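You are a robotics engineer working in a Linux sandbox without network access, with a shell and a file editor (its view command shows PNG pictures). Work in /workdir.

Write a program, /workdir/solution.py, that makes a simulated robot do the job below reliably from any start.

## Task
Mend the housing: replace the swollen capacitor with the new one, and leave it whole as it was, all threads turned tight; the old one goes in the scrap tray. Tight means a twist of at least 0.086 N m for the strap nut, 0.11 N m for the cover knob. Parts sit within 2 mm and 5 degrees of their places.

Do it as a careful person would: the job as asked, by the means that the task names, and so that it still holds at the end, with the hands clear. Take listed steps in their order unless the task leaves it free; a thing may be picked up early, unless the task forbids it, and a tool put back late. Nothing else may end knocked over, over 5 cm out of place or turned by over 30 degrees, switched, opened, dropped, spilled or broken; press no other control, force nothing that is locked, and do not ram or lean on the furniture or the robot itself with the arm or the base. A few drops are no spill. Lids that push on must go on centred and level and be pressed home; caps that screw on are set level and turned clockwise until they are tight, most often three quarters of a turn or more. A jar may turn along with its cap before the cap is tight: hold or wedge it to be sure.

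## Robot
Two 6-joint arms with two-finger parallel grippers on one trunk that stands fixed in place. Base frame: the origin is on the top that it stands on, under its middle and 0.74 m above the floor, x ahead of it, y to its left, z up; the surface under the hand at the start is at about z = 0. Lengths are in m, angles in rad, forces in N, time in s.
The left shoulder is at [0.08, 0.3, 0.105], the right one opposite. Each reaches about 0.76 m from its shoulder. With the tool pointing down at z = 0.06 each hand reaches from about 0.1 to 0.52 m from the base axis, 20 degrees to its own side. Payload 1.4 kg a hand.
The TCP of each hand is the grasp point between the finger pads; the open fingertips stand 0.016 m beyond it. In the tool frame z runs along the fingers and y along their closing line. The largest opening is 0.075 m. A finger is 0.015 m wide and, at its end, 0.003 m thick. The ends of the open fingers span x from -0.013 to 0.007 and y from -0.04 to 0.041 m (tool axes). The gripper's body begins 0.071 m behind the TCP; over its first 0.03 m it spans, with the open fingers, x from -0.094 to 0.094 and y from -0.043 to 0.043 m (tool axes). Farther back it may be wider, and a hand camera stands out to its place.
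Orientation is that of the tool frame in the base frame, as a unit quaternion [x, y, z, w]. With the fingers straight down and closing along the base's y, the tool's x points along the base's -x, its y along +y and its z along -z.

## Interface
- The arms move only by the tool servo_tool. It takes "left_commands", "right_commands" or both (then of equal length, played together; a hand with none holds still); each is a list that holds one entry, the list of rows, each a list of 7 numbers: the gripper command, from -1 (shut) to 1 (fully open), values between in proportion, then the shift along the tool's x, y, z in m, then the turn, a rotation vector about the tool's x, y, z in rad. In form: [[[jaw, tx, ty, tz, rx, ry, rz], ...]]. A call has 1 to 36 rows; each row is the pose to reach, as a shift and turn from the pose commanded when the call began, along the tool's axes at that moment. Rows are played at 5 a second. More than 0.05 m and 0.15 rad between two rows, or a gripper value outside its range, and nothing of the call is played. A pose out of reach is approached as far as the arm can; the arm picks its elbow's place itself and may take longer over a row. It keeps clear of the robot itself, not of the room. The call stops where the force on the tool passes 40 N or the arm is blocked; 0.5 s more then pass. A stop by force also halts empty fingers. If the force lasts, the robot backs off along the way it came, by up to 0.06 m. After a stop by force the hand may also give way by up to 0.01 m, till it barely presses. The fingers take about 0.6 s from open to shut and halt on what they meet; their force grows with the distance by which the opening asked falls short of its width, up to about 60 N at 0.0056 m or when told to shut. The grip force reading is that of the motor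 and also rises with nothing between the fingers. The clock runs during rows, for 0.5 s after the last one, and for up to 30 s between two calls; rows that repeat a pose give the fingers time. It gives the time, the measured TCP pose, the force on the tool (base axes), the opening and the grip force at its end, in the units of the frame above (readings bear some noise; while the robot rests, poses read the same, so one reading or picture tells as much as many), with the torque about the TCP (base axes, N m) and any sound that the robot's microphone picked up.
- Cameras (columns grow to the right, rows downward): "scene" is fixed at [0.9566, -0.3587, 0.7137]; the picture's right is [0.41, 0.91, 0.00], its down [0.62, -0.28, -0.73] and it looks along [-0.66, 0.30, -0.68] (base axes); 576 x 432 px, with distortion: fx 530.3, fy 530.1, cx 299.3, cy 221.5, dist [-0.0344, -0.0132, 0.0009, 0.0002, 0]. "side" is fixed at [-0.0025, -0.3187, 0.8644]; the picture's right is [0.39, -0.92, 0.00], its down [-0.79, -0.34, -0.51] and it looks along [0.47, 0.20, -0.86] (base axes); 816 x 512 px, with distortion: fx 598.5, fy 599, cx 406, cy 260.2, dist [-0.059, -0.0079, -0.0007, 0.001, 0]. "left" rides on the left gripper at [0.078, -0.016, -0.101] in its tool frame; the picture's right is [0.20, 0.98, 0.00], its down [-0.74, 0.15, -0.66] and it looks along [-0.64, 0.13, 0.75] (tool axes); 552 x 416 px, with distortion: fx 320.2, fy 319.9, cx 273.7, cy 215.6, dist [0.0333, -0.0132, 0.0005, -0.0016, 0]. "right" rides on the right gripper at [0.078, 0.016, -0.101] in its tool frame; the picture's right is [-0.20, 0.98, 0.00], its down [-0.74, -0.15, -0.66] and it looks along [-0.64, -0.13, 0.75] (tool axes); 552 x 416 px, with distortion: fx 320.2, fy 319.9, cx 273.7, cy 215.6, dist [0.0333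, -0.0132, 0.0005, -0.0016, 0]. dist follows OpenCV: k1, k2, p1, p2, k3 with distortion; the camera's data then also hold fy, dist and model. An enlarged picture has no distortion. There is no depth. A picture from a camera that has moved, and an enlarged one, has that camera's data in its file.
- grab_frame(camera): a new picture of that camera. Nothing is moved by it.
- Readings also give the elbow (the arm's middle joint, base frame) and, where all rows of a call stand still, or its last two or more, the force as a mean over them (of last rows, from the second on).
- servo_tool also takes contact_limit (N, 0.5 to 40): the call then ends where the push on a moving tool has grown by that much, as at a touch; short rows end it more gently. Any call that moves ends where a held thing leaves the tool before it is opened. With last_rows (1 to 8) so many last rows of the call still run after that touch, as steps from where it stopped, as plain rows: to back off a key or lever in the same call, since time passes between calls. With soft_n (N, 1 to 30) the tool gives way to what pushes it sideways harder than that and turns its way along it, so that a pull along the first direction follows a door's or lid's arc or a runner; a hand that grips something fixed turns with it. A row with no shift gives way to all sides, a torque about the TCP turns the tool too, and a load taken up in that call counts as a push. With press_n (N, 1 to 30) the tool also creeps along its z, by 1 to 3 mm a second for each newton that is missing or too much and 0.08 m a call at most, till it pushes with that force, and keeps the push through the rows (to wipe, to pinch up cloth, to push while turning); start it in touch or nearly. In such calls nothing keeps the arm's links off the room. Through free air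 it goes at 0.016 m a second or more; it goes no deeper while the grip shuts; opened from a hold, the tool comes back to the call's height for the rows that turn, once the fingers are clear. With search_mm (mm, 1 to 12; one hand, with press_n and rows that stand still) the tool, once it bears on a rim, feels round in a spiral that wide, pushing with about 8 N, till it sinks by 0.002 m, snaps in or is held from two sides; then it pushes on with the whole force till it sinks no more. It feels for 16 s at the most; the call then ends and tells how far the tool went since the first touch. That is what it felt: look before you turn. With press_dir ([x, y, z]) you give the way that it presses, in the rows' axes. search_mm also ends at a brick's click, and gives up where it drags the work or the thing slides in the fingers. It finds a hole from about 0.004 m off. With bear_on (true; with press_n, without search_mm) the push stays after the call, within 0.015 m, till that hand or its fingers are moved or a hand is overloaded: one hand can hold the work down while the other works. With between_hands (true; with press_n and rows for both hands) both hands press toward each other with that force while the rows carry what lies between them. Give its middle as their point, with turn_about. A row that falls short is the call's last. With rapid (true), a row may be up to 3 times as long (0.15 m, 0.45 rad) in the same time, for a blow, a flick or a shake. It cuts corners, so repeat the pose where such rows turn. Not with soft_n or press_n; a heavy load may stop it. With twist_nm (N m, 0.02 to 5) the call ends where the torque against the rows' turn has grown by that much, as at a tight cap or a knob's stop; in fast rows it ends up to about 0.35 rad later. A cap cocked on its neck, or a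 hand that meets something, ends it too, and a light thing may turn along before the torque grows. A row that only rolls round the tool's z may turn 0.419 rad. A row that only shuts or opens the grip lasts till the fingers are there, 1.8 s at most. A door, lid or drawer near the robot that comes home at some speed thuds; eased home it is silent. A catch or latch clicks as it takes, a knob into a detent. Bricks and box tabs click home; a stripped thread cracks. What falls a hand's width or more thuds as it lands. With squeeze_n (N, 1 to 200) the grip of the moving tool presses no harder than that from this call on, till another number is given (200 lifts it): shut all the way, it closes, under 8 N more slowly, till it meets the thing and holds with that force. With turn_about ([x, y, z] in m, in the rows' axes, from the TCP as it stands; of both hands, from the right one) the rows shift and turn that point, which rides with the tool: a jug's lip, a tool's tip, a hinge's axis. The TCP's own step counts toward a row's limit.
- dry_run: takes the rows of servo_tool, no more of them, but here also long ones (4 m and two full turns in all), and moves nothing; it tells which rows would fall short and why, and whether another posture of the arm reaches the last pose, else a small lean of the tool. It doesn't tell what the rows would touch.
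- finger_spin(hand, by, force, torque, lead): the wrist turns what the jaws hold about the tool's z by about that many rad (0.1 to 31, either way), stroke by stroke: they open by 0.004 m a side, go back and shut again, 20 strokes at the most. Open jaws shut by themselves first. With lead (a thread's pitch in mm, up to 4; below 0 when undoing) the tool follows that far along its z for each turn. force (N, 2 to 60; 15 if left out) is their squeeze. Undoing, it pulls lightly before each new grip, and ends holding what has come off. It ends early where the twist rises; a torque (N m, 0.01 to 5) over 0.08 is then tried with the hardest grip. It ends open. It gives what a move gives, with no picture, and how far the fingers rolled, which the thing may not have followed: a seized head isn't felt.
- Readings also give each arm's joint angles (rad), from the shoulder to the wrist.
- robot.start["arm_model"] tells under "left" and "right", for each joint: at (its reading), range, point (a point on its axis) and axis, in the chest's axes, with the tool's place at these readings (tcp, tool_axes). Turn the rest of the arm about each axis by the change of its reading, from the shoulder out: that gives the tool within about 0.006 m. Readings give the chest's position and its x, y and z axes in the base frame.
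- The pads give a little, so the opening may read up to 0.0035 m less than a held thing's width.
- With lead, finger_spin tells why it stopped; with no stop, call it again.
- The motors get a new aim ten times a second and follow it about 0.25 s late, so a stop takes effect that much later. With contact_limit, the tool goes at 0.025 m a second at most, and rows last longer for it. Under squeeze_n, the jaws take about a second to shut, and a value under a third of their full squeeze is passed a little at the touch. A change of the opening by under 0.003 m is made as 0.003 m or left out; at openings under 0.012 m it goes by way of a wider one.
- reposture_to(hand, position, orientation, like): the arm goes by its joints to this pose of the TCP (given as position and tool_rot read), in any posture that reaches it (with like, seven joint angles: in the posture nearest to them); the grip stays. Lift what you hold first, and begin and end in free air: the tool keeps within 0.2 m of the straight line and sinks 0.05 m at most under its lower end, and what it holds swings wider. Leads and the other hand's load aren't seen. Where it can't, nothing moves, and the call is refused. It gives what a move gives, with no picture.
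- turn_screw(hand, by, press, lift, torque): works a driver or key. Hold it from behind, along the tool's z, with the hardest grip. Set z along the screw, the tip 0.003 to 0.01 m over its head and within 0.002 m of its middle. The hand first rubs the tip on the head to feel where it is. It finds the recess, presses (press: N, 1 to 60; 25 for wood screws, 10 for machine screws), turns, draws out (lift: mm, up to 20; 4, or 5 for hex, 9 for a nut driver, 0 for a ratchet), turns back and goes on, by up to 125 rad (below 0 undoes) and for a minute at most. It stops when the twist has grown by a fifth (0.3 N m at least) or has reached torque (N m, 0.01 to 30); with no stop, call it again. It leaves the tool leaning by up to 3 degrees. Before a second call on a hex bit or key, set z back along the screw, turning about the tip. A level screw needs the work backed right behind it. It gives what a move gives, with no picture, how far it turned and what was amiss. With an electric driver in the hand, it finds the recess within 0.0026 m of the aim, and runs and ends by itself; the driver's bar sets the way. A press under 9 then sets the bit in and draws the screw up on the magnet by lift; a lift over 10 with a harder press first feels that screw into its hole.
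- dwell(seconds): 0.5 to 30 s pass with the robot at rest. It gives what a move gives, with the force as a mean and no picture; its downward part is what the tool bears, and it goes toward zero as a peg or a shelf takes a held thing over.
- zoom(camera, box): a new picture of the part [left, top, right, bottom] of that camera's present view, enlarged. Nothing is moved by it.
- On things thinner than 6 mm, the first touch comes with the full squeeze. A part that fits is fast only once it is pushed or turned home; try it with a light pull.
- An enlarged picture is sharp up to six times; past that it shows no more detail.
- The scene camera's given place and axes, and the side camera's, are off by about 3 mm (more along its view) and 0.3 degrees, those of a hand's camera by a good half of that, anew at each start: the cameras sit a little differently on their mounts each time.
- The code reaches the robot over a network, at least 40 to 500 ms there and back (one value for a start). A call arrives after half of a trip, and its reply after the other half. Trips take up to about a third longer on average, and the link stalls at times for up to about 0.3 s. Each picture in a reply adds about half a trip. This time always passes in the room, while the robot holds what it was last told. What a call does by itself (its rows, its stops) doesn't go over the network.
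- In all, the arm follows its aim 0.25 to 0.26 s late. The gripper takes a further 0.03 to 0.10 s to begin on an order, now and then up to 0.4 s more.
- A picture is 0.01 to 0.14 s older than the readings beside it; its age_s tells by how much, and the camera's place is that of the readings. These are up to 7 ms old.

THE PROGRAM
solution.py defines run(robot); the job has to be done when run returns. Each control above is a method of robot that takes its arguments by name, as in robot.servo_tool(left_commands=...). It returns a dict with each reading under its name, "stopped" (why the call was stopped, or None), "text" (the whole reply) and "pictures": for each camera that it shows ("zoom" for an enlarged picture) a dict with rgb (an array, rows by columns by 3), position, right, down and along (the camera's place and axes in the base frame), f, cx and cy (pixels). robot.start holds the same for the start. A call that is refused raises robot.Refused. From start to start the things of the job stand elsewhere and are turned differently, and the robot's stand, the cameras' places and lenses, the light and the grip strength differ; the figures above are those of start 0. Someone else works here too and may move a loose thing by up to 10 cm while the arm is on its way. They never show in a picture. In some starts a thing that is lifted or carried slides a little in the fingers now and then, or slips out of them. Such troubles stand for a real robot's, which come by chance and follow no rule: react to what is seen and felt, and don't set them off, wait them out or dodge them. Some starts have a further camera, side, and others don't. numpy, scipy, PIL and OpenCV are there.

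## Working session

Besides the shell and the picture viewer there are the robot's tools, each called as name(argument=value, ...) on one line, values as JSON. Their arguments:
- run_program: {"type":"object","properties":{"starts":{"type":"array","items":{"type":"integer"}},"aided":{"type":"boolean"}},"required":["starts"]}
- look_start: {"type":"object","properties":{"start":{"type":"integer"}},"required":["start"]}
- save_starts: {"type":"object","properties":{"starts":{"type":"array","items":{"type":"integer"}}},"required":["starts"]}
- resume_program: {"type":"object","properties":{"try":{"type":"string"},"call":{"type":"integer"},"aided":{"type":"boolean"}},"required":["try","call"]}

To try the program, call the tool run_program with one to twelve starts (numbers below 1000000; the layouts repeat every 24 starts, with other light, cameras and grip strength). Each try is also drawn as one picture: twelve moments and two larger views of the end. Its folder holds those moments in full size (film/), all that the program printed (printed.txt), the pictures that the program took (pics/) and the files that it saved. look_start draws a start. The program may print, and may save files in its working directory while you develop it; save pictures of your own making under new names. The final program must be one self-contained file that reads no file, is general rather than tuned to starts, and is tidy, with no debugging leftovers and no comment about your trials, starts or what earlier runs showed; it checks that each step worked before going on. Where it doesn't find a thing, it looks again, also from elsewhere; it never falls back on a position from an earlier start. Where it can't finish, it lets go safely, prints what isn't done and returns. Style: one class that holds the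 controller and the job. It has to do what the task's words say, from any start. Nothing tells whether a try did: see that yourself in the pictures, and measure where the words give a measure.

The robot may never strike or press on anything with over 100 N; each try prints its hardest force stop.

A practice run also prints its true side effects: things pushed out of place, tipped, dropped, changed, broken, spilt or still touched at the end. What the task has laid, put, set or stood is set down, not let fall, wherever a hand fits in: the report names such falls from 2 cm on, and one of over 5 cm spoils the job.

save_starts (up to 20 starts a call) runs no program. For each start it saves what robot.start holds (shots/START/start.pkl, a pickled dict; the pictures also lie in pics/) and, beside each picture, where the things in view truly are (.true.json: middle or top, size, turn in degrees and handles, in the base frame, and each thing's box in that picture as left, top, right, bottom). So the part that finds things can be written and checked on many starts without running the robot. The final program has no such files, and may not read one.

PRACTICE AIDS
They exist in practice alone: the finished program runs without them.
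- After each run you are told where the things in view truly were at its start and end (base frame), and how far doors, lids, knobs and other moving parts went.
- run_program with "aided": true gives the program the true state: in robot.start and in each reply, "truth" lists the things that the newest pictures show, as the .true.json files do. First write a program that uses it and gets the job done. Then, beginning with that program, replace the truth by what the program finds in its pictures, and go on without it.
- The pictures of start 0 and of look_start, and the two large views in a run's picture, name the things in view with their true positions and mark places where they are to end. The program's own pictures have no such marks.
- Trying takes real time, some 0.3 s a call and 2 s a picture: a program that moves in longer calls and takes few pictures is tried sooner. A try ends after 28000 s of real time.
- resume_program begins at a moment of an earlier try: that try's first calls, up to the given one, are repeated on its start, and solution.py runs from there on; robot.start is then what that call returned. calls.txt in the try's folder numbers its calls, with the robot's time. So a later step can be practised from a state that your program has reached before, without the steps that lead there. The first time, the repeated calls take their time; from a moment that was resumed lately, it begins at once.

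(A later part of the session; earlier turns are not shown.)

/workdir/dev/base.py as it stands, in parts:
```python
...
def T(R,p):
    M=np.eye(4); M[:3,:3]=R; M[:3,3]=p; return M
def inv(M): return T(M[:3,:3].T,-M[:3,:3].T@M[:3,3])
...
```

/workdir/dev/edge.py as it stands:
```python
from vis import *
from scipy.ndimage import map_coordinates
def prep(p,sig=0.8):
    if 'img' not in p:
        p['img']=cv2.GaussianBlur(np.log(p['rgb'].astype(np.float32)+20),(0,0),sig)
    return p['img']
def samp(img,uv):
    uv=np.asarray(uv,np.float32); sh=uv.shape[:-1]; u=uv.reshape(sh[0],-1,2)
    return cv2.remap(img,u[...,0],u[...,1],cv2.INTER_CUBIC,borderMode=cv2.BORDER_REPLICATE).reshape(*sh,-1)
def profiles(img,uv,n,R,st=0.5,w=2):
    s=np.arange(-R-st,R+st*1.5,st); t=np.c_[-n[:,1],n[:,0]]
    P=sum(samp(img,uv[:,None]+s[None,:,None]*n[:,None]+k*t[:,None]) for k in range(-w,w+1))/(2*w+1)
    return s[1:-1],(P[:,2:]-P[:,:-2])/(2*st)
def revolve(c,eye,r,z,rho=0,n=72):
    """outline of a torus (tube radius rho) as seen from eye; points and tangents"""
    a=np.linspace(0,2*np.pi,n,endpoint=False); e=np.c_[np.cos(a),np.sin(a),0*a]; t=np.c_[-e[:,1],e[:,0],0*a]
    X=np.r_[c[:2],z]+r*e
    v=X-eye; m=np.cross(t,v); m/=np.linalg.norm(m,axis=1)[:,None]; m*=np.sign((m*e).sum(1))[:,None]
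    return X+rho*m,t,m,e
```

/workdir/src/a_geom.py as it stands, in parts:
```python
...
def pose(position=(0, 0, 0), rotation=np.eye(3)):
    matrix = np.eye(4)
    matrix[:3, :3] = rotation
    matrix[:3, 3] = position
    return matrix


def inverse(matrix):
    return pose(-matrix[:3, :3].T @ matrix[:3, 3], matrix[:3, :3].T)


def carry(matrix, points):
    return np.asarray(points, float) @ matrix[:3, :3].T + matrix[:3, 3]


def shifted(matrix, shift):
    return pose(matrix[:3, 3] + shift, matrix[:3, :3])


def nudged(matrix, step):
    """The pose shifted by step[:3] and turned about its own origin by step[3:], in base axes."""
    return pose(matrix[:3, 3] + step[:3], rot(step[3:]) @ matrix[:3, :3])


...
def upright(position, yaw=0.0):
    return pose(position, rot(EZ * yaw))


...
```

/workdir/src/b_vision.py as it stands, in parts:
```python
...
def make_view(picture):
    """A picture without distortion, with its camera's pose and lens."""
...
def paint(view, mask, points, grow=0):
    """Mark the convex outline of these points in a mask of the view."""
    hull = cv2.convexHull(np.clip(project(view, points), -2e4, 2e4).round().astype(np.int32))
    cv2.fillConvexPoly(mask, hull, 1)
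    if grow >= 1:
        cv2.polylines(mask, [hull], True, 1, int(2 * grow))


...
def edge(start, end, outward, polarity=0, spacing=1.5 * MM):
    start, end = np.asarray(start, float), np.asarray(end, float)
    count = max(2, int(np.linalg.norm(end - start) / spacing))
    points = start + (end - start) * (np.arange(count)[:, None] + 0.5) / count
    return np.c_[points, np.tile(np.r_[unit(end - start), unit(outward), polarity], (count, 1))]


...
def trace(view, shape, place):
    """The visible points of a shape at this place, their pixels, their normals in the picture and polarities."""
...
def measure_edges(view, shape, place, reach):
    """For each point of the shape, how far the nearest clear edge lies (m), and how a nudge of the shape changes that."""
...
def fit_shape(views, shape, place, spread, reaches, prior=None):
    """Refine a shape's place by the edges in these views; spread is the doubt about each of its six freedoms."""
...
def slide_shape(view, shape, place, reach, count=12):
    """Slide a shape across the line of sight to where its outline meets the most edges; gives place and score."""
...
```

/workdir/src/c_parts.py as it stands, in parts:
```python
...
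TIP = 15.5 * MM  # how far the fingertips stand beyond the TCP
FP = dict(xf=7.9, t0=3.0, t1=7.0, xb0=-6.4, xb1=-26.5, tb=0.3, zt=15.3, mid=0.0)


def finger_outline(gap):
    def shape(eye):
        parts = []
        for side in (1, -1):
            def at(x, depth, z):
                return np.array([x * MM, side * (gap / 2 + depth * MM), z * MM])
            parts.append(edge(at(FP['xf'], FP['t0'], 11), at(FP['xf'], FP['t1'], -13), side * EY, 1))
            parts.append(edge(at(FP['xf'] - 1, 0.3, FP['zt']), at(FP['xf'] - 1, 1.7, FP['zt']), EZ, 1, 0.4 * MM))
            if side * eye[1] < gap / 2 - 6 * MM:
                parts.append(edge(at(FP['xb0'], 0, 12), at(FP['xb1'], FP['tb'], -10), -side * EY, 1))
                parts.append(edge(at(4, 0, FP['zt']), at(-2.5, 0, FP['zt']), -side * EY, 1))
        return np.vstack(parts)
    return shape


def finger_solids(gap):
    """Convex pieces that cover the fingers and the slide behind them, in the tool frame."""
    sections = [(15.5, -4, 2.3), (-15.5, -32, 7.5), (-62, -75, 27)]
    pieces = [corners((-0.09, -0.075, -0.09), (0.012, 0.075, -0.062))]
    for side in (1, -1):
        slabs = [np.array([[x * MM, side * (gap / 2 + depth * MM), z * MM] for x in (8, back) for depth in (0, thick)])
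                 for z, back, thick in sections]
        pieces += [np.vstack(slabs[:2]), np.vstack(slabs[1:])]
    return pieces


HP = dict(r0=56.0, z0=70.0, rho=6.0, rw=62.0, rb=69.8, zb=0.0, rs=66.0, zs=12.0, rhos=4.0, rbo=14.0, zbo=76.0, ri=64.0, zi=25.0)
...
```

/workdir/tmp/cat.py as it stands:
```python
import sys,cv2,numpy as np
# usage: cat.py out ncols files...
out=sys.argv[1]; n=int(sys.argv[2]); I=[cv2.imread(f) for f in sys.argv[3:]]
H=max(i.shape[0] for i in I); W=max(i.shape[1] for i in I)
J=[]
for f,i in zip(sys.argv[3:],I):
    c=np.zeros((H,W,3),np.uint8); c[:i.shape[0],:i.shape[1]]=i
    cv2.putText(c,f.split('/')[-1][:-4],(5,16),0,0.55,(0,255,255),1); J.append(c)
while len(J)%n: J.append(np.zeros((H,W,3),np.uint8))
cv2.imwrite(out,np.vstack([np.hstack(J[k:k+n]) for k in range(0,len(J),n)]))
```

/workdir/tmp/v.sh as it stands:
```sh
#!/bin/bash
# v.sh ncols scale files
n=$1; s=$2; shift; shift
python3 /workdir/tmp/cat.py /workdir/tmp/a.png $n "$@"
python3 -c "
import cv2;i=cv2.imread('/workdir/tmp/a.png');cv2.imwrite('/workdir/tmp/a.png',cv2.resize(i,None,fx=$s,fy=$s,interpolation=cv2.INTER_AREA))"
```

View /workdir/start0/pics/000_scene.png

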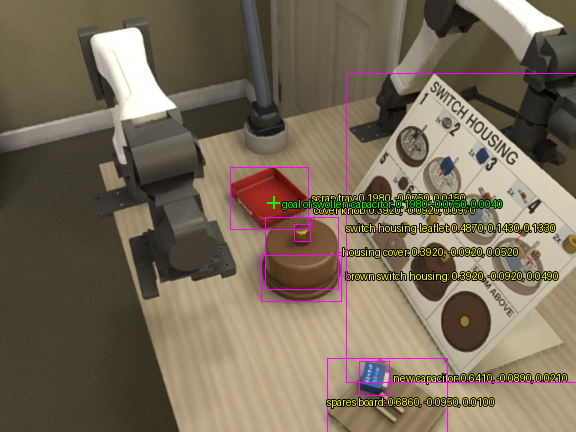

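```bash
cd /workdir && ls runs/003_start16 runs/007_start1 runs/005_start16 | head -120; cat dev/exp2.py; cat tmp/o5.py
```

```text
runs/003_start16:
calls.txt
cap.png
film
film.png
hous.png
l1.png
l2.png
l3.png
l4.png
l5.png
l6.png
l7.png
leaf.png
pics
printed.txt
solution.py

runs/005_start16:
calls.txt
film
film.png
log.pkl
pics
printed.txt
s00_v.png
s01_v.png
s02_v.png
s03_v.png
s04_v.png
s05_v.png
s06_v.png
s07_v.png
s08_v.png
s09_v.png
s10_v.png
s11_v.png
s12_v.png
s13_v.png
s14_v.png
s15_v.png
s16_v.png
s17_v.png
s18_v.png
s19_v.png
s20_v.png
s21_v.png
s22_v.png
s23_v.png
solution.py

runs/007_start1:
calls.txt
film
film.png
log.pkl
pics
printed.txt
s00_h.png
s01_c.png
s02_h.png
s03_c.png
solution.py
def run(robot):
    H=np.array(thing(robot.start,'brown switch housing')['centre']); H[2]=0
    h='right' if H[1]<0 else 'left'
    D=Dev(robot,h); a=D.arm; P=robot.start['pictures']
    az=np.arctan2(*(H-a.pt[0])[1::-1])
    M=D.pose(); M[2,3]=0.145; D.line(M)
    # look at fingers
    G=tool([0.40,-0.27,0.2],0,1.0,0); q,e=a.ik(G,D.q()); D.joint(q)
    for jaw in (1,-1):
        D.grip(jaw); D.snap('f'); D.snap('fs','scene',boxat(P['scene'],D.pose()[:3,3]-0.04*D.pose()[:3,2],0.08))
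    G=tool([0.40,-0.27,0.2],1.2,1.0,0); q,e=a.ik(G,D.q()); D.joint(q)
    D.snap('fs','scene',boxat(P['scene'],D.pose()[:3,3]-0.04*D.pose()[:3,2],0.08))
    D.grip(1)
    D.snap('fs','scene',boxat(P['scene'],D.pose()[:3,3]-0.04*D.pose()[:3,2],0.08))
    G=tool(H+[0,0,0.14],az); q,e=a.ik(G,D.q()); D.joint(q); D.go(G); D.grip(0.1)
    D.go(tool(H+[0,0,0.108],az)); D.snap('k'); D.show()
    D.grip(-1,squeeze_n=15); D.show('grip'); D.snap('k')
    for i in range(4):
        D.last=robot.finger_spin(hand=h,by=-8,force=25,lead=-1.0); D.show('spin'); print(thing(D.last,'cover knob'))
        D.snap('k'); print(thing(D.log[-1],'cover knob'),thing(D.log[-1],'brown switch housing'))
        if D.last[h+'_grip_force']>5: break
    D.save()
import sys; sys.path.insert(0,'dev')
from edge import *
from scipy.sparse import lil_matrix
names=['r0','z0','rho','rw','rb','zb','rs','zs','rhos','rr','zr','rboss','zboss']
S0=np.array([.056,.070,.006,.062,.07,0.0,.066,.012,.004,.066,.025,.014,.076])
def model(S,eye):
    """points, tangents, outward normals, kind ; housing at origin"""
    c=np.zeros(2); out=[]
    r0,z0,rho,rw,rb,zb,rs,zs,rhos,rr,zr,rbo,zbo=S
    for k,(r,z,q,n) in enumerate(((r0,z0,rho,96),(rb,zb,0,96),(rs,zs,rhos,96),(rr,zr,0,96),(rbo,zbo,0,32))):
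        X,t,m,e=revolve(c,eye,r,z,q,n); out.append((X,t,m,e,np.full(n,k)))
    d=np.linalg.norm(eye[:2]); a=np.arctan2(eye[1],eye[0]); b=np.arccos(min(1,rw/d))
    for s in (1,-1):
        e=np.array([np.cos(a+s*b),np.sin(a+s*b),0]); zz=np.linspace(.03,.066,8)
        out.append((rw*e+zz[:,None]*[0,0,1],np.tile([0,0,1.],(8,1)),np.tile(e,(8,1)),np.tile(e,(8,1)),np.full(8,5)))
    return [np.concatenate(x) for x in zip(*out)]
def hidden(X,eye,cyls):
    h=np.zeros(len(X),bool); d=eye-X
    for r,z0,z1 in cyls:
        t0=np.maximum((z0-X[:,2])/d[:,2],0); t1=(z1-X[:,2])/d[:,2]
        t=np.clip(-(X[:,:2]*d[:,:2]).sum(1)/(d[:,:2]**2).sum(1),t0,np.maximum(t1,t0))
        h|=(t1>t0)&(np.linalg.norm(X[:,:2]+t[:,None]*d[:,:2],axis=1)<r)
    return h
def fingermask(h):
    m=np.zeros((416,552),np.uint8)
    for poly in ([(165,165),(205,165),(225,416),(0,416),(40,310)],[(345,135),(385,135),(552,270),(552,416),(380,416)],[(0,340),(552,340),(552,416),(0,416)]):
        P=np.array(poly)
        if h=='left': P[:,0]=548-P[:,0]
        cv2.fillPoly(m,[P.astype(np.int32)],1)
    m[:4]=1; m[:,:4]=1; m[:,-4:]=1
    return m
def move(C,x):  # perturb the camera about the housing origin
    return T(rv(x[3:]),x[:3])@C
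def measure(p,C,S,R,mask):
    eye=C[:3,3]; X,t,m,e,k=model(S,eye)
    vis=~hidden(X,eye,[(.0612,.0,.072),(.057,0,.0755),(.016,.08,.108),(.0655,0,.0245),(.069,0.001,.012)])
    facing=(e*(eye-X)).sum(1)/np.linalg.norm(eye-X,axis=1)
    vis&=np.where(k==0,m[:,2]>0.05,True)&np.where(k==1,facing>0.05,True)&np.where(k==2,m[:,2]>0.05,True)&np.where(k==4,facing>0.1,True)
    uv=proj(p,C,X); tt=proj(p,C,X+1e-4*t)-uv; n=np.c_[-tt[:,1],tt[:,0]]; n/=np.linalg.norm(n,axis=1)[:,None]
    n*=np.sign((n*(proj(p,C,X+1e-4*m)-uv)).sum(1))[:,None]
    ii=np.round(uv).astype(int); vis&=(ii[:,0]>=0)&(ii[:,0]<552)&(ii[:,1]>=0)&(ii[:,1]<416)
    vis[vis]&=mask[ii[vis,1],ii[vis,0]]==0
    idx=np.where(vis)[0]
    s,g=profiles(prep(p),uv[idx],n[idx],R)
    g=g.mean(2); kk=k[idx]
    sc=np.where((kk==3)[:,None],np.abs(g),g)
    j=np.clip(sc.argmax(1),1,len(s)-2); I=np.arange(len(j)); a,b,c=sc[I,j-1],sc[I,j],sc[I,j+1]
    off=s[j]+0.5*np.clip(0.5*(a-c)/np.minimum(a-2*b+c,-1e-6),-1,1)
    ok=(b>0.04)&(kk!=3)
    return idx[ok],n[idx][ok],(uv[idx]+off[:,None]*n[idx])[ok],kk[ok]
def resid(p,C,S,M):
    X=model(S,C[:3,3])[0][M[0]]; return ((proj(p,C,X)-M[2])*M[1]).sum(1)
if __name__=='__main__':
  V=[]
  for run,H,h in (('005_start16',[0.376,-0.137],'right'),('005_start40',[0.376,-0.137],'right'),('005_start4',[0.337,0.157],'left')):
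    for l in pickle.load(open(f'runs/{run}/log.pkl','rb'))['log']:
        p=l['pic']; C=camT(p); C[:2,3]-=H
        V.append(dict(p=p,C0=C,x=np.zeros(6),mask=fingermask(h),run=run,rd=l['rd'],h=h,H=H))
  S=S0.copy(); sig=np.array([.01]*3+[.1]*3)
  for v in V:
    for R in (20,14,8,4,3):
        M=measure(v['p'],move(v['C0'],v['x']),S,R,v['mask'])
        sg=sig if R<10 else np.array([.01]*3+[.002]*3)
        v['x']=least_squares(lambda x:np.r_[resid(v['p'],move(v['C0'],x),S,M),x/sg],v['x'],loss='cauchy',f_scale=R/5,x_scale=sig).x
  for it in range(4):
    for v in V: v['M']=measure(v['p'],move(v['C0'],v['x']),S,2.5,v['mask'])
    for k in range(3):
        n=len(S)+6*len(V); A=np.zeros((n,n)); b=np.zeros(n); allr=[]
        for i,v in enumerate(V):
            f=lambda y:resid(v['p'],move(v['C0'],y[len(S):]),y[:len(S)],v['M']); y=np.r_[S,v['x']]; r=f(y)
            Jm=np.array([(f(y+1e-6*e)-r)/1e-6 for e in np.eye(len(y))]).T; w=1/(1+(r/0.4)**2)/0.3**2
            id=np.r_[np.arange(len(S)),len(S)+6*i+np.arange(6)]
            A[np.ix_(id,id)]+=Jm.T@(Jm*w[:,None]); b[id]-=Jm.T@(r*w); allr.append(r)
            A[id[-6:],id[-6:]]+=1/sig**2; b[id[-6:]]-=v['x']/sig**2
        ss=np.full(len(S),0.001); ss[[3,12]]=1e-6
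        A[range(len(S)),range(len(S))]+=1/ss**2; b[:len(S)]-=(S-S0)/ss**2
        d=np.linalg.solve(A,b); S+=d[:len(S)]
        for i,v in enumerate(V): v['x']+=d[len(S)+6*i:][:6]
    print(dict(zip(names,np.round(S*1000,2).tolist())),np.median(np.abs(np.concatenate(allr))))
  for v in V:
    C=move(v['C0'],v['x']); M=T(Rot.from_quat(v['rd'][v['h']+'_tool_rot']).as_matrix(),np.array(v['rd'][v['h']+'_position'])-np.r_[v['H'],0])
    M2=move(M,v['x'])
    print(v['run'],np.round(v['rd'][v['h']+'_joint angles'],2)[J],len(v['M'][0]),'dTCP',np.round((M2-M)[:3,3]*1000,1),'rot',np.round(np.degrees(v['x'][3:]),2))
  ims=[]
  for v in (V[0],V[39],V[50]):
    im=cv2.resize(v['p']['rgb'],None,fx=2.5,fy=2.5,interpolation=cv2.INTER_CUBIC); C=move(v['C0'],v['x'])
    dots(im,proj(v['p'],C,model(S,C[:3,3])[0][v['M'][0]]),s=2.5); dots(im,v['M'][2],(255,0,0),s=2.5); ims.append(im[:700,380:1050])
  cv2.imwrite('tmp/a.png',np.hstack(ims)[...,::-1])
  for v in V: v['p'].pop('img')
  pickle.dump((V,S),open('tmp/fit5.pkl','wb'))
```

```bash
cd /workdir && tmp/v.sh 3 0.9 runs/003_start16/l1.png runs/003_start16/l2.png runs/003_start16/l3.png runs/003_start16/l4.png runs/003_start16/l5.png runs/003_start16/leaf.png
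```

```text
(no output)
```

View /workdir/tmp/a.png

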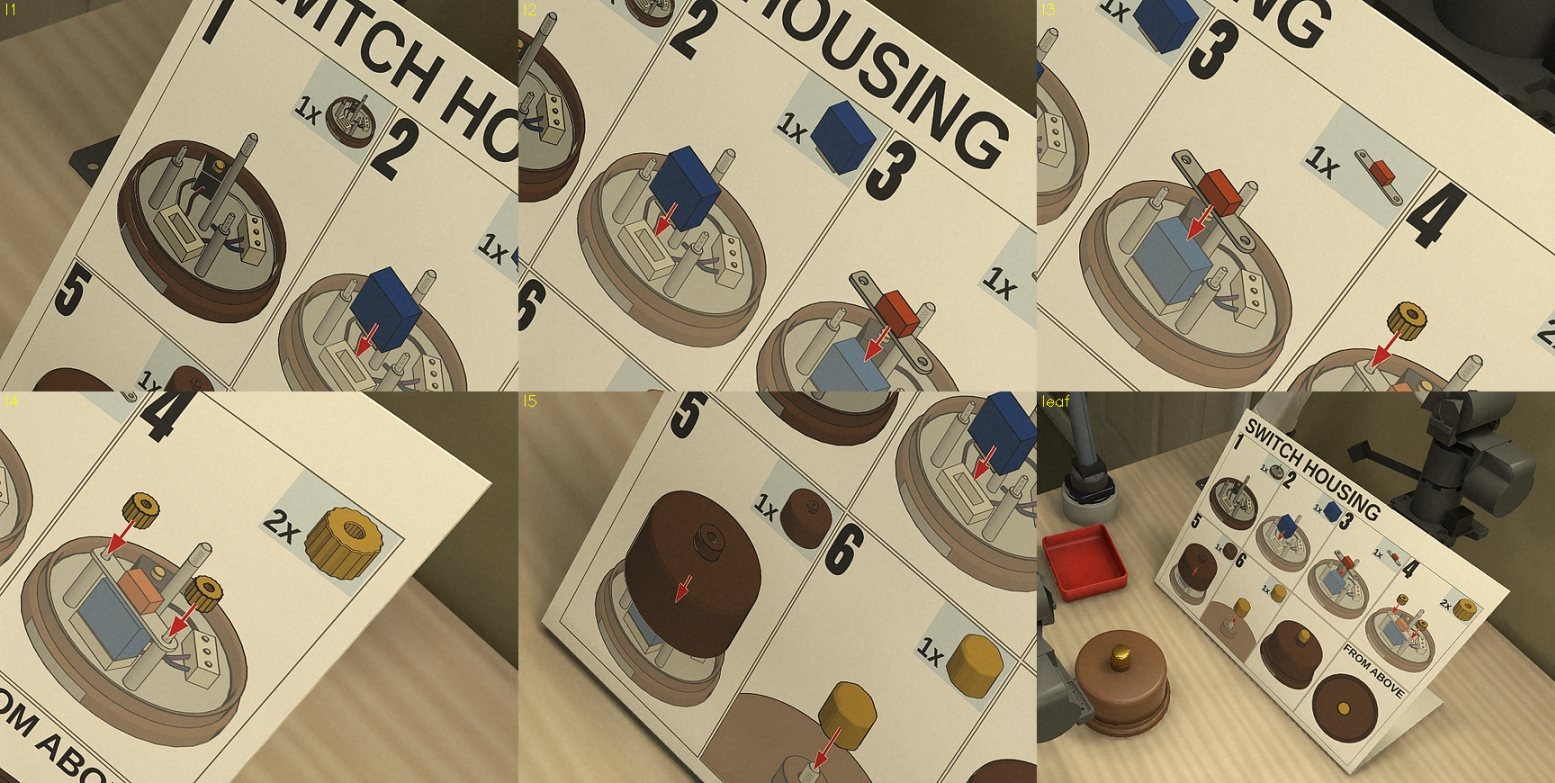

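```bash
cd /workdir && tmp/v.sh 3 1.0 runs/009_start4/s00*.png runs/009_start4/s01*.png runs/009_start4/s04*.png runs/009_start4/s05*.png runs/009_start4/s08*.png runs/009_start4/s09*.png; cat dev/exp5.py; python3 -c "
import pickle
d=pickle.load(open('shots/0/start.pkl','rb'))
for k,v in d['arm_model']['left'].items(): print(k,v)
print([k for k in d])
"
```

```text
def run(robot):
    H=np.array(thing(robot.start,'brown switch housing')['centre']); H[2]=0
    h='right' if H[1]<0 else 'left'; sg=1 if h=='right' else -1
    D=Dev(robot,h); a=D.arm
    M=D.pose(); M[2,3]=0.148; D.line(M)
    G=tool([H[0]+0.11,-sg*0.21,0.13],sg*0.6,0.0,0); q,e=a.ik(G,D.q()); print(e); D.joint(q)
    G[2,3]=0.035; D.go(G)
    for jaw in (1,0.6,0.2,-0.2,-0.6,-1):
        D.grip(jaw,squeeze_n=10); D.last=robot.dwell(seconds=0.5); D.snap('f'); D.snap('z',box=[138,104,414,312]); print(D.last[h+'_finger_gap'])
    D.save()
at [0.0075, 0.44104, 0.0, 1.31598, 1.39417, 1.56521, 0.00593]
range [[-2.58309, 3.01942], [-1.53589, 2.05949], [0.0, 0.0], [0.03491, 3.05433], [-1.53589, 1.53589], [0.03491, 3.10669], [-2.05949, 2.05949]]
point [[0.06, 0.3, -0.0409], [0.08, 0.2998, 0.0], [0.08, 0.2998, 0.0], [0.1927, 0.299, 0.2388], [0.4446, 0.2971, 0.2524], [0.4834, 0.2968, 0.178], [0.4435, 0.2969, 0.1431]]
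axis [[0.0, 0.0, -1.0], [0.0076, 1.0, 0.0], [0.0, 0.0, 0.0], [0.0076, 1.0, 0.0], [0.0076, 1.0, 0.0], [0.9999, -0.0076, -0.0096], [0.0096, 0.0056, 0.9999]]
slides [False, False, False, False, False, False, False]
tcp [0.3983, 0.2962, 0.0125]
tool_axes [[-1.0, 0.0016, 0.0096], [0.0016, 1.0, -0.0056], [-0.0096, -0.0056, -0.9999]]
['stopped', 'text', 't', 'left_position', 'left_tool_rot', 'left_wrist_force', 'left_wrist_torque', 'left_finger_gap', 'left_grip_force', 'left_joint angles', 'left_elbow', 'right_position', 'right_tool_rot', 'right_wrist_force', 'right_wrist_torque', 'right_finger_gap', 'right_grip_force', 'right_joint angles', 'right_elbow', 'chest position', 'chest axes', 'pictures', 'arm_model']
```

View /workdir/tmp/a.png

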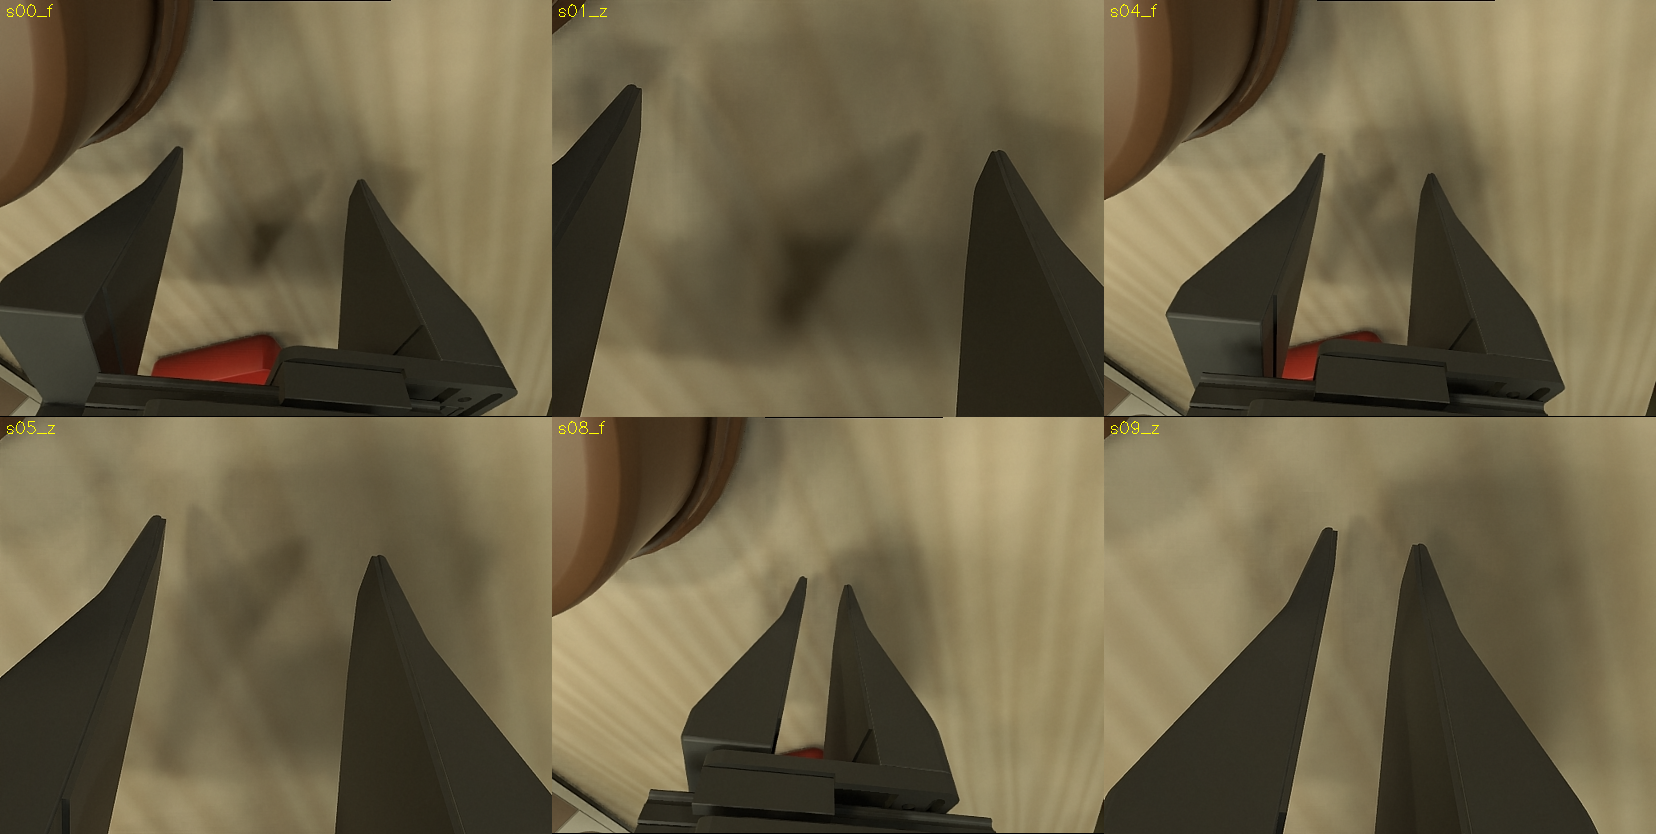

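```bash
cd /workdir && python3 - <<'E'
import re
s=open('src/c_parts.py').read()
s=s.replace("FP = dict(xf=7.9, t0=3.0, t1=7.0, xb0=-6.4, xb1=-26.5, tb=0.3, zt=15.3, mid=0.0)","FP = dict(xf=7.2, t0=2.72, t1=7.02, xb0=-7.5, xb1=-26.4, tb=0.34, zt=15.0, ti=0.0, zt2=15.0, xf1=7.2)")
s=s.replace("at(FP['xf'], FP['t1'], -13)","at(FP['xf1'], FP['t1'], -13)").replace("at(FP['xb0'], 0, 12)","at(FP['xb0'], FP['ti'], 12)").replace("at(4, 0, FP['zt']), at(-2.5, 0, FP['zt'])","at(4, FP['ti'], FP['zt2']), at(-2.5, FP['ti'], FP['zt2'])")
open('src/c_parts.py','w').write(s)
E
cat > tmp/f2.py <<'E'
import sys,pickle
exec(''.join(open(f'src/{n}.py').read() for n in('a_geom','b_vision','c_parts')))
np.set_printoptions(precision=2, suppress=True, linewidth=160)
def mk(p,rd,h):
    v=make_view(p); M=pose(rd[h+'_position'],Rotation.from_quat(rd[h+'_tool_rot']).as_matrix()); v.pose=inverse(M)@v.pose
    return v,rd[h+'_finger_gap']
G=[]
for s in range(24):
    d=pickle.load(open(f'shots/{s}/start.pkl','rb'))
    for h in('left','right'): G.append([mk(d['pictures'][h],d,h)])
for run,h in (('009_start4','left'),('009_start18','right')):
    G.append([mk(l['pic'],l['rd'],h) for l in pickle.load(open(f'runs/{run}/log.pkl','rb'))['log'][:10]])
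sp=np.r_[[.003]*3,[1e-5]*3]
def fit(v,gap,P=None):
    sh=finger_outline(gap)
    if P is None: P,_=slide_shape(v,sh,np.eye(4),.005,8)
    return fit_shape([v],sh,P,sp,[.002,.001,.0006,.0005],np.eye(4))
P=[fit(*g[0]).place for g in G]
keys=list(FP); FP0=dict(FP)
for it in range(6):
    A=np.eye(len(keys))/1.0**2; b=np.array([FP0[k]-FP[k] for k in keys]); back=[]
    for g,pl in zip(G,P):
        H=np.zeros((len(keys)+3,)*2); r=np.zeros(len(keys)+3)
        for v,gap in g:
            sh=finger_outline(gap); rates,gaps,cl,gr=measure_edges(v,sh,pl,.001 if it<2 else .0006); rates=rates[:,:3]
            P0=trace(v,sh,pl)[0]; D=[]
            for k in keys:
                FP[k]+=1e-4; P1=trace(v,sh,pl)[0]; FP[k]-=1e-4
                if len(P1)!=len(P0): break
                D.append(((P1-P0)*rates).sum(1)/1e-4)
            else:
                Jm=np.c_[np.array(D).T,rates]; w=cl/(1+(gaps/.0002)**2)/.0002**2*(1 if len(g)>1 else .2)
                H+=Jm.T@(Jm*w[:,None]); r+=Jm.T@(gaps*w)
        H[-3:,-3:]+=np.eye(3)/.0015**2; r[-3:]-=pl[:3,3]/.0015**2
        Hi=np.linalg.inv(H[-3:,-3:]); K=H[:-3,-3:]@Hi; A+=H[:-3,:-3]-K@H[-3:,:-3]; b+=r[:-3]-K@r[-3:]; back.append((Hi,H[-3:,:-3],r[-3:]))
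    d=np.linalg.solve(A,b)
    for k,x in zip(keys,d): FP[k]+=x
    P=[shifted(pl,Hi@(r-B@d)) for pl,(Hi,B,r) in zip(P,back)]
    X=np.array([p[:3,3] for p in P])*1000
    print({k:round(float(v),2) for k,v in FP.items()},X.mean(0),X.std(0))
for g,pl in zip(G[-2:],P[-2:]):
    print(pl[:3,3]*1000)
    for v,gap in g:
        f=fit(v,gap); print(gap,f.place[:3,3]*1000,round(f.support,2))
E
python3 tmp/f2.py
```

```text
{'xf': 6.28, 't0': 3.05, 't1': 7.39, 'xb0': -7.71, 'xb1': -26.84, 'tb': 0.45, 'zt': 15.42, 'ti': -0.04, 'zt2': 14.49, 'xf1': 6.23} [-0.11 -0.32  0.  ] [1.76 1.26 1.94]
{'xf': 6.1, 't0': 3.23, 't1': 7.57, 'xb0': -7.83, 'xb1': -26.98, 'tb': 0.49, 'zt': 15.74, 'ti': -0.01, 'zt2': 14.55, 'xf1': 6.05} [-0.14 -0.32  0.02] [1.76 1.27 1.88]
{'xf': 6.05, 't0': 3.29, 't1': 7.62, 'xb0': -7.89, 'xb1': -27.02, 'tb': 0.51, 'zt': 15.82, 'ti': -0.0, 'zt2': 14.58, 'xf1': 6.0} [-0.15 -0.32  0.02] [1.75 1.27 1.85]
{'xf': 6.02, 't0': 3.31, 't1': 7.66, 'xb0': -7.92, 'xb1': -27.05, 'tb': 0.52, 'zt': 15.86, 'ti': 0.0, 'zt2': 14.6, 'xf1': 5.98} [-0.16 -0.32  0.03] [1.75 1.27 1.83]
{'xf': 6.01, 't0': 3.33, 't1': 7.67, 'xb0': -7.94, 'xb1': -27.06, 'tb': 0.52, 'zt': 15.88, 'ti': 0.01, 'zt2': 14.62, 'xf1': 5.97} [-0.16 -0.32  0.03] [1.74 1.27 1.81]
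{'xf': 6.01, 't0': 3.33, 't1': 7.68, 'xb0': -7.94, 'xb1': -27.07, 'tb': 0.52, 'zt': 15.89, 'ti': 0.01, 'zt2': 14.62, 'xf1': 5.96} [-0.16 -0.32  0.03] [1.73 1.28 1.79]
[ 1.57 -2.18  0.81]
0.075 [ 1.62 -2.34  0.62] 1.0
0.075 [ 1.6  -2.24  0.9 ] 0.95
0.0601 [ 1.39 -2.2   0.99] 1.0
0.0601 [ 1.36 -2.09  1.31] 0.96
0.044 [ 1.69 -2.21  0.63] 1.0
0.044 [ 1.64 -2.1   0.9 ] 1.0
0.031 [ 1.78 -2.21  0.42] 1.0
0.031 [ 1.84 -2.16  0.34] 1.0
0.0161 [ 1.8  -2.23  0.41] 1.0
0.0161 [ 1.84 -2.17  0.45] 1.0
[ 0.38 -1.58  0.53]
0.075 [ 0.38 -1.62  0.01] 1.0
0.075 [ 0.35 -1.58  0.61] 1.0
0.0591 [ 0.45 -1.68  0.21] 1.0
0.0591 [ 0.42 -1.63  0.76] 1.0
0.0443 [ 0.28 -1.83  0.38] 1.0
0.0443 [ 0.44 -1.66  0.34] 1.0
0.0293 [ 0.46 -1.39  0.59] 1.0
0.0293 [ 0.69 -1.21  0.41] 1.0
0.0143 [ 0.72 -1.34  0.27] 1.0
0.0143 [ 1.04 -1.01 -0.2 ] 1.0
```

```bash
cd /workdir && python3 - <<'E'
s=open('src/c_parts.py').read()
a=s.index("FP = dict"); b=s.index("def finger_solids")
s=s[:a]+'''

def finger_outline(gap):
    def shape(eye):
        parts = []
        for side in (1, -1):
            def at(x, depth, z):
                return np.array([x * MM, side * (gap / 2 + depth * MM), z * MM])
            parts.append(edge(at(6, 3.3, 11), at(6, 7.7, -13), side * EY, 1))
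            parts.append(edge(at(5, 0.3, 15.9), at(5, 1.7, 15.9), EZ, 1, 0.4 * MM))
            if side * eye[1] < gap / 2 - 6 * MM:
                parts.append(edge(at(-7.9, 0, 12), at(-27.1, 0.5, -10), -side * EY, 1))
                parts.append(edge(at(4, 0, 14.6), at(-2.5, 0, 14.6), -side * EY, 1))
        return np.vstack(parts)
    return shape


'''+s[b:]
open('src/c_parts.py','w').write(s)
E
cat > dev/off.py <<'E'
"""offline helpers: exec(open('dev/off.py').read())"""
import sys,pickle,glob,json,time
exec(''.join(open(f).read() for f in sorted(glob.glob('/workdir/src/[a-d]_*.py'))))
np.set_printoptions(precision=2, suppress=True, linewidth=170)
def toolof(rd,h): return pose(rd[h+'_position'],Rotation.from_quat(rd[h+'_tool_rot']).as_matrix())
def blindfingers(v,M,gap,grow=0.002):
    for s in finger_solids(gap):
        P=carry(M,s); L=carry(inverse(v.pose),P)
        paint(v,v.blind,P,grow*v.focal[0]/0.13)
def draw(v,shape=None,place=None,s=2,col=(0,255,0),im=None,blind=True):
    if im is None:
        im=v.rgb.copy()
        if blind: im[v.blind>0]=(im[v.blind>0]*0.7+[40,0,40]).astype(np.uint8)
        im=cv2.resize(im,None,fx=s,fy=s,interpolation=cv2.INTER_CUBIC)
    if shape is not None:
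        for u in trace(v,shape,place)[1]: cv2.circle(im,tuple(np.round(((u+.5)*s-.5)*16).astype(int)),14,col,-1,cv2.LINE_AA,4)
    return im
def mont(ims,n,f='/workdir/tmp/a.png',scale=1):
    h=max(i.shape[0] for i in ims); w=max(i.shape[1] for i in ims)
    M=np.zeros((h*((len(ims)+n-1)//n),w*n,3),np.uint8)
    for k,i in enumerate(ims): M[k//n*h:k//n*h+i.shape[0],k%n*w:k%n*w+i.shape[1]]=i
    if scale!=1: M=cv2.resize(M,None,fx=scale,fy=scale,interpolation=cv2.INTER_AREA)
    cv2.imwrite(f,M[...,::-1])
def tune(items,shape,PD,keys,spread,its=4,reach=.0008,sd=1.0):
    """items: list of [view,place]; refines PD and the places"""
    P0=dict(PD)
    for it in range(its):
        n=len(keys); A=np.eye(n)/sd**2; b=np.array([P0[k]-PD[k] for k in keys])/sd**2; back=[]; allg=[]
        for v,pl in items:
            rates,gaps,cl,gr=measure_edges(v,shape,pl,reach); X0=trace(v,shape,pl)[0]; D=[]
            H=np.zeros((n+6,n+6)); r=np.zeros(n+6)
            for k in keys:
                PD[k]+=1e-5; X1=trace(v,shape,pl)[0]; PD[k]-=1e-5
                if len(X1)!=len(X0) or len(gaps)==0: break
                D.append(((X1-X0)*rates[:,:3]).sum(1)/1e-5)
            else:
                no=np.hypot(.4*gr,.0001); Jm=np.c_[np.array(D).T,rates]; w=cl/(1+(gaps/no/2)**2)**2/no**2/4
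                H=Jm.T@(Jm*w[:,None]); r=Jm.T@(gaps*w); allg.append(gaps[cl>.5])
            H[n:,n:]+=np.diag(1/np.square(spread)); Hi=np.linalg.inv(H[n:,n:]); K=H[:n,n:]@Hi
            A+=H[:n,:n]-K@H[n:,:n]; b+=r[:n]-K@r[n:]; back.append((Hi,H[n:,:n],r[n:]))
        d=np.linalg.solve(A,b)
        for k,x in zip(keys,d): PD[k]+=x
        for item,(Hi,B,r) in zip(items,back): item[1]=nudged(item[1],Hi@(r-B@d))
        print('median gap %.3f'%(np.median(np.abs(np.concatenate(allg)))*1000),{k:round(float(PD[k]),2) for k in keys})
    print('sd',dict(zip(keys,np.sqrt(np.diag(np.linalg.inv(A))).round(2).tolist())))
E
cat > tmp/h1.py <<'E'
exec(open('dev/off.py').read())
I=[]
for run,H,h in (('005_start16',[0.376,-0.137],'right'),('005_start40',[0.376,-0.137],'right'),('005_start4',[0.337,0.157],'left')):
    for l in pickle.load(open(f'runs/{run}/log.pkl','rb'))['log']:
        v=make_view(l['pic']); blindfingers(v,toolof(l['rd'],h),l['rd'][h+'_finger_gap'],.004)
        P=upright([*H,0]); P,sc=slide_shape(v,closed_outline,P,.02)
        f=fit_shape([v],closed_outline,P,np.r_[[.01]*3,.04,.04,.04],[.004,.003,.002,.001,.001])
        I.append([v,f.place]); print(round(sc,2),round(f.support,2),end=' | ')
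tune(I,closed_outline,HP,['r0','z0','rho','rb','zb','rs','zs','rhos','ri','zi'],np.r_[[.01]*3,.04,.04,.04],reach=.0012)
mont([draw(I[k][0],closed_outline,I[k][1],1.6) for k in (0,9,39,50)],2)
E
python3 tmp/h1.py
```

```text
0.69 0.83 | 0.67 0.84 | 0.68 0.79 | 0.62 0.86 | 0.72 0.78 | 0.67 0.7 | 0.76 0.91 | 0.75 0.91 | 0.77 0.96 | 0.66 0.81 | 0.77 0.99 | 0.7 0.88 | 0.77 0.98 | 0.66 0.85 | 0.7 0.91 | 0.67 0.9 | 0.64 0.96 | 0.66 0.88 | 0.64 0.83 | 0.65 0.8 | 0.77 0.96 | 0.7 0.91 | 0.68 0.98 | 0.79 0.98 | 0.68 0.82 | 0.73 0.83 | 0.71 0.85 | 0.68 0.77 | 0.71 0.77 | 0.68 0.78 | 0.68 0.88 | 0.69 0.92 | 0.71 0.96 | 0.68 0.77 | 0.72 0.99 | 0.71 0.88 | 0.71 0.98 | 0.7 0.85 | 0.72 0.89 | 0.71 0.9 | 0.71 0.96 | 0.68 0.88 | 0.71 0.83 | 0.68 0.74 | 0.74 0.96 | 0.73 0.9 | 0.69 0.98 | 0.75 0.98 | 0.74 0.87 | 0.74 0.95 | 0.77 0.9 | 0.72 0.92 | 0.71 0.95 | 0.57 0.96 | 0.47 0.92 | 0.45 0.97 | 0.49 0.99 | 0.77 0.96 | 0.78 0.98 | 0.75 0.97 | 0.78 0.95 | 0.67 0.93 | 0.63 0.99 | 0.63 0.85 | 0.72 0.83 | 0.65 0.87 | 0.65 0.97 | 0.78 0.98 | 0.78 0.97 | 0.72 0.92 | 0.78 0.95 | 0.78 0.93 | median gap 0.126 {'r0': 55.12, 'z0': 69.31, 'rho': 7.01, 'rb': 69.95, 'zb': 0.16, 'rs': 66.08, 'zs': 11.02, 'rhos': 4.3, 'ri': 64.55, 'zi': 26.14}
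median gap 0.111 {'r0': 55.14, 'z0': 69.19, 'rho': 7.03, 'rb': 70.0, 'zb': 0.25, 'rs': 66.17, 'zs': 10.74, 'rhos': 4.34, 'ri': 64.76, 'zi': 26.62}
median gap 0.109 {'r0': 55.17, 'z0': 69.15, 'rho': 7.03, 'rb': 70.03, 'zb': 0.31, 'rs': 66.2, 'zs': 10.67, 'rhos': 4.36, 'ri': 64.86, 'zi': 26.82}
median gap 0.109 {'r0': 55.19, 'z0': 69.13, 'rho': 7.01, 'rb': 70.03, 'zb': 0.35, 'rs': 66.2, 'zs': 10.66, 'rhos': 4.37, 'ri': 64.89, 'zi': 26.9}
sd {'r0': 0.53, 'z0': 0.17, 'rho': 0.55, 'rb': 0.25, 'zb': 0.32, 'rs': 0.71, 'zs': 0.4, 'rhos': 0.71, 'ri': 0.22, 'zi': 0.22}
```

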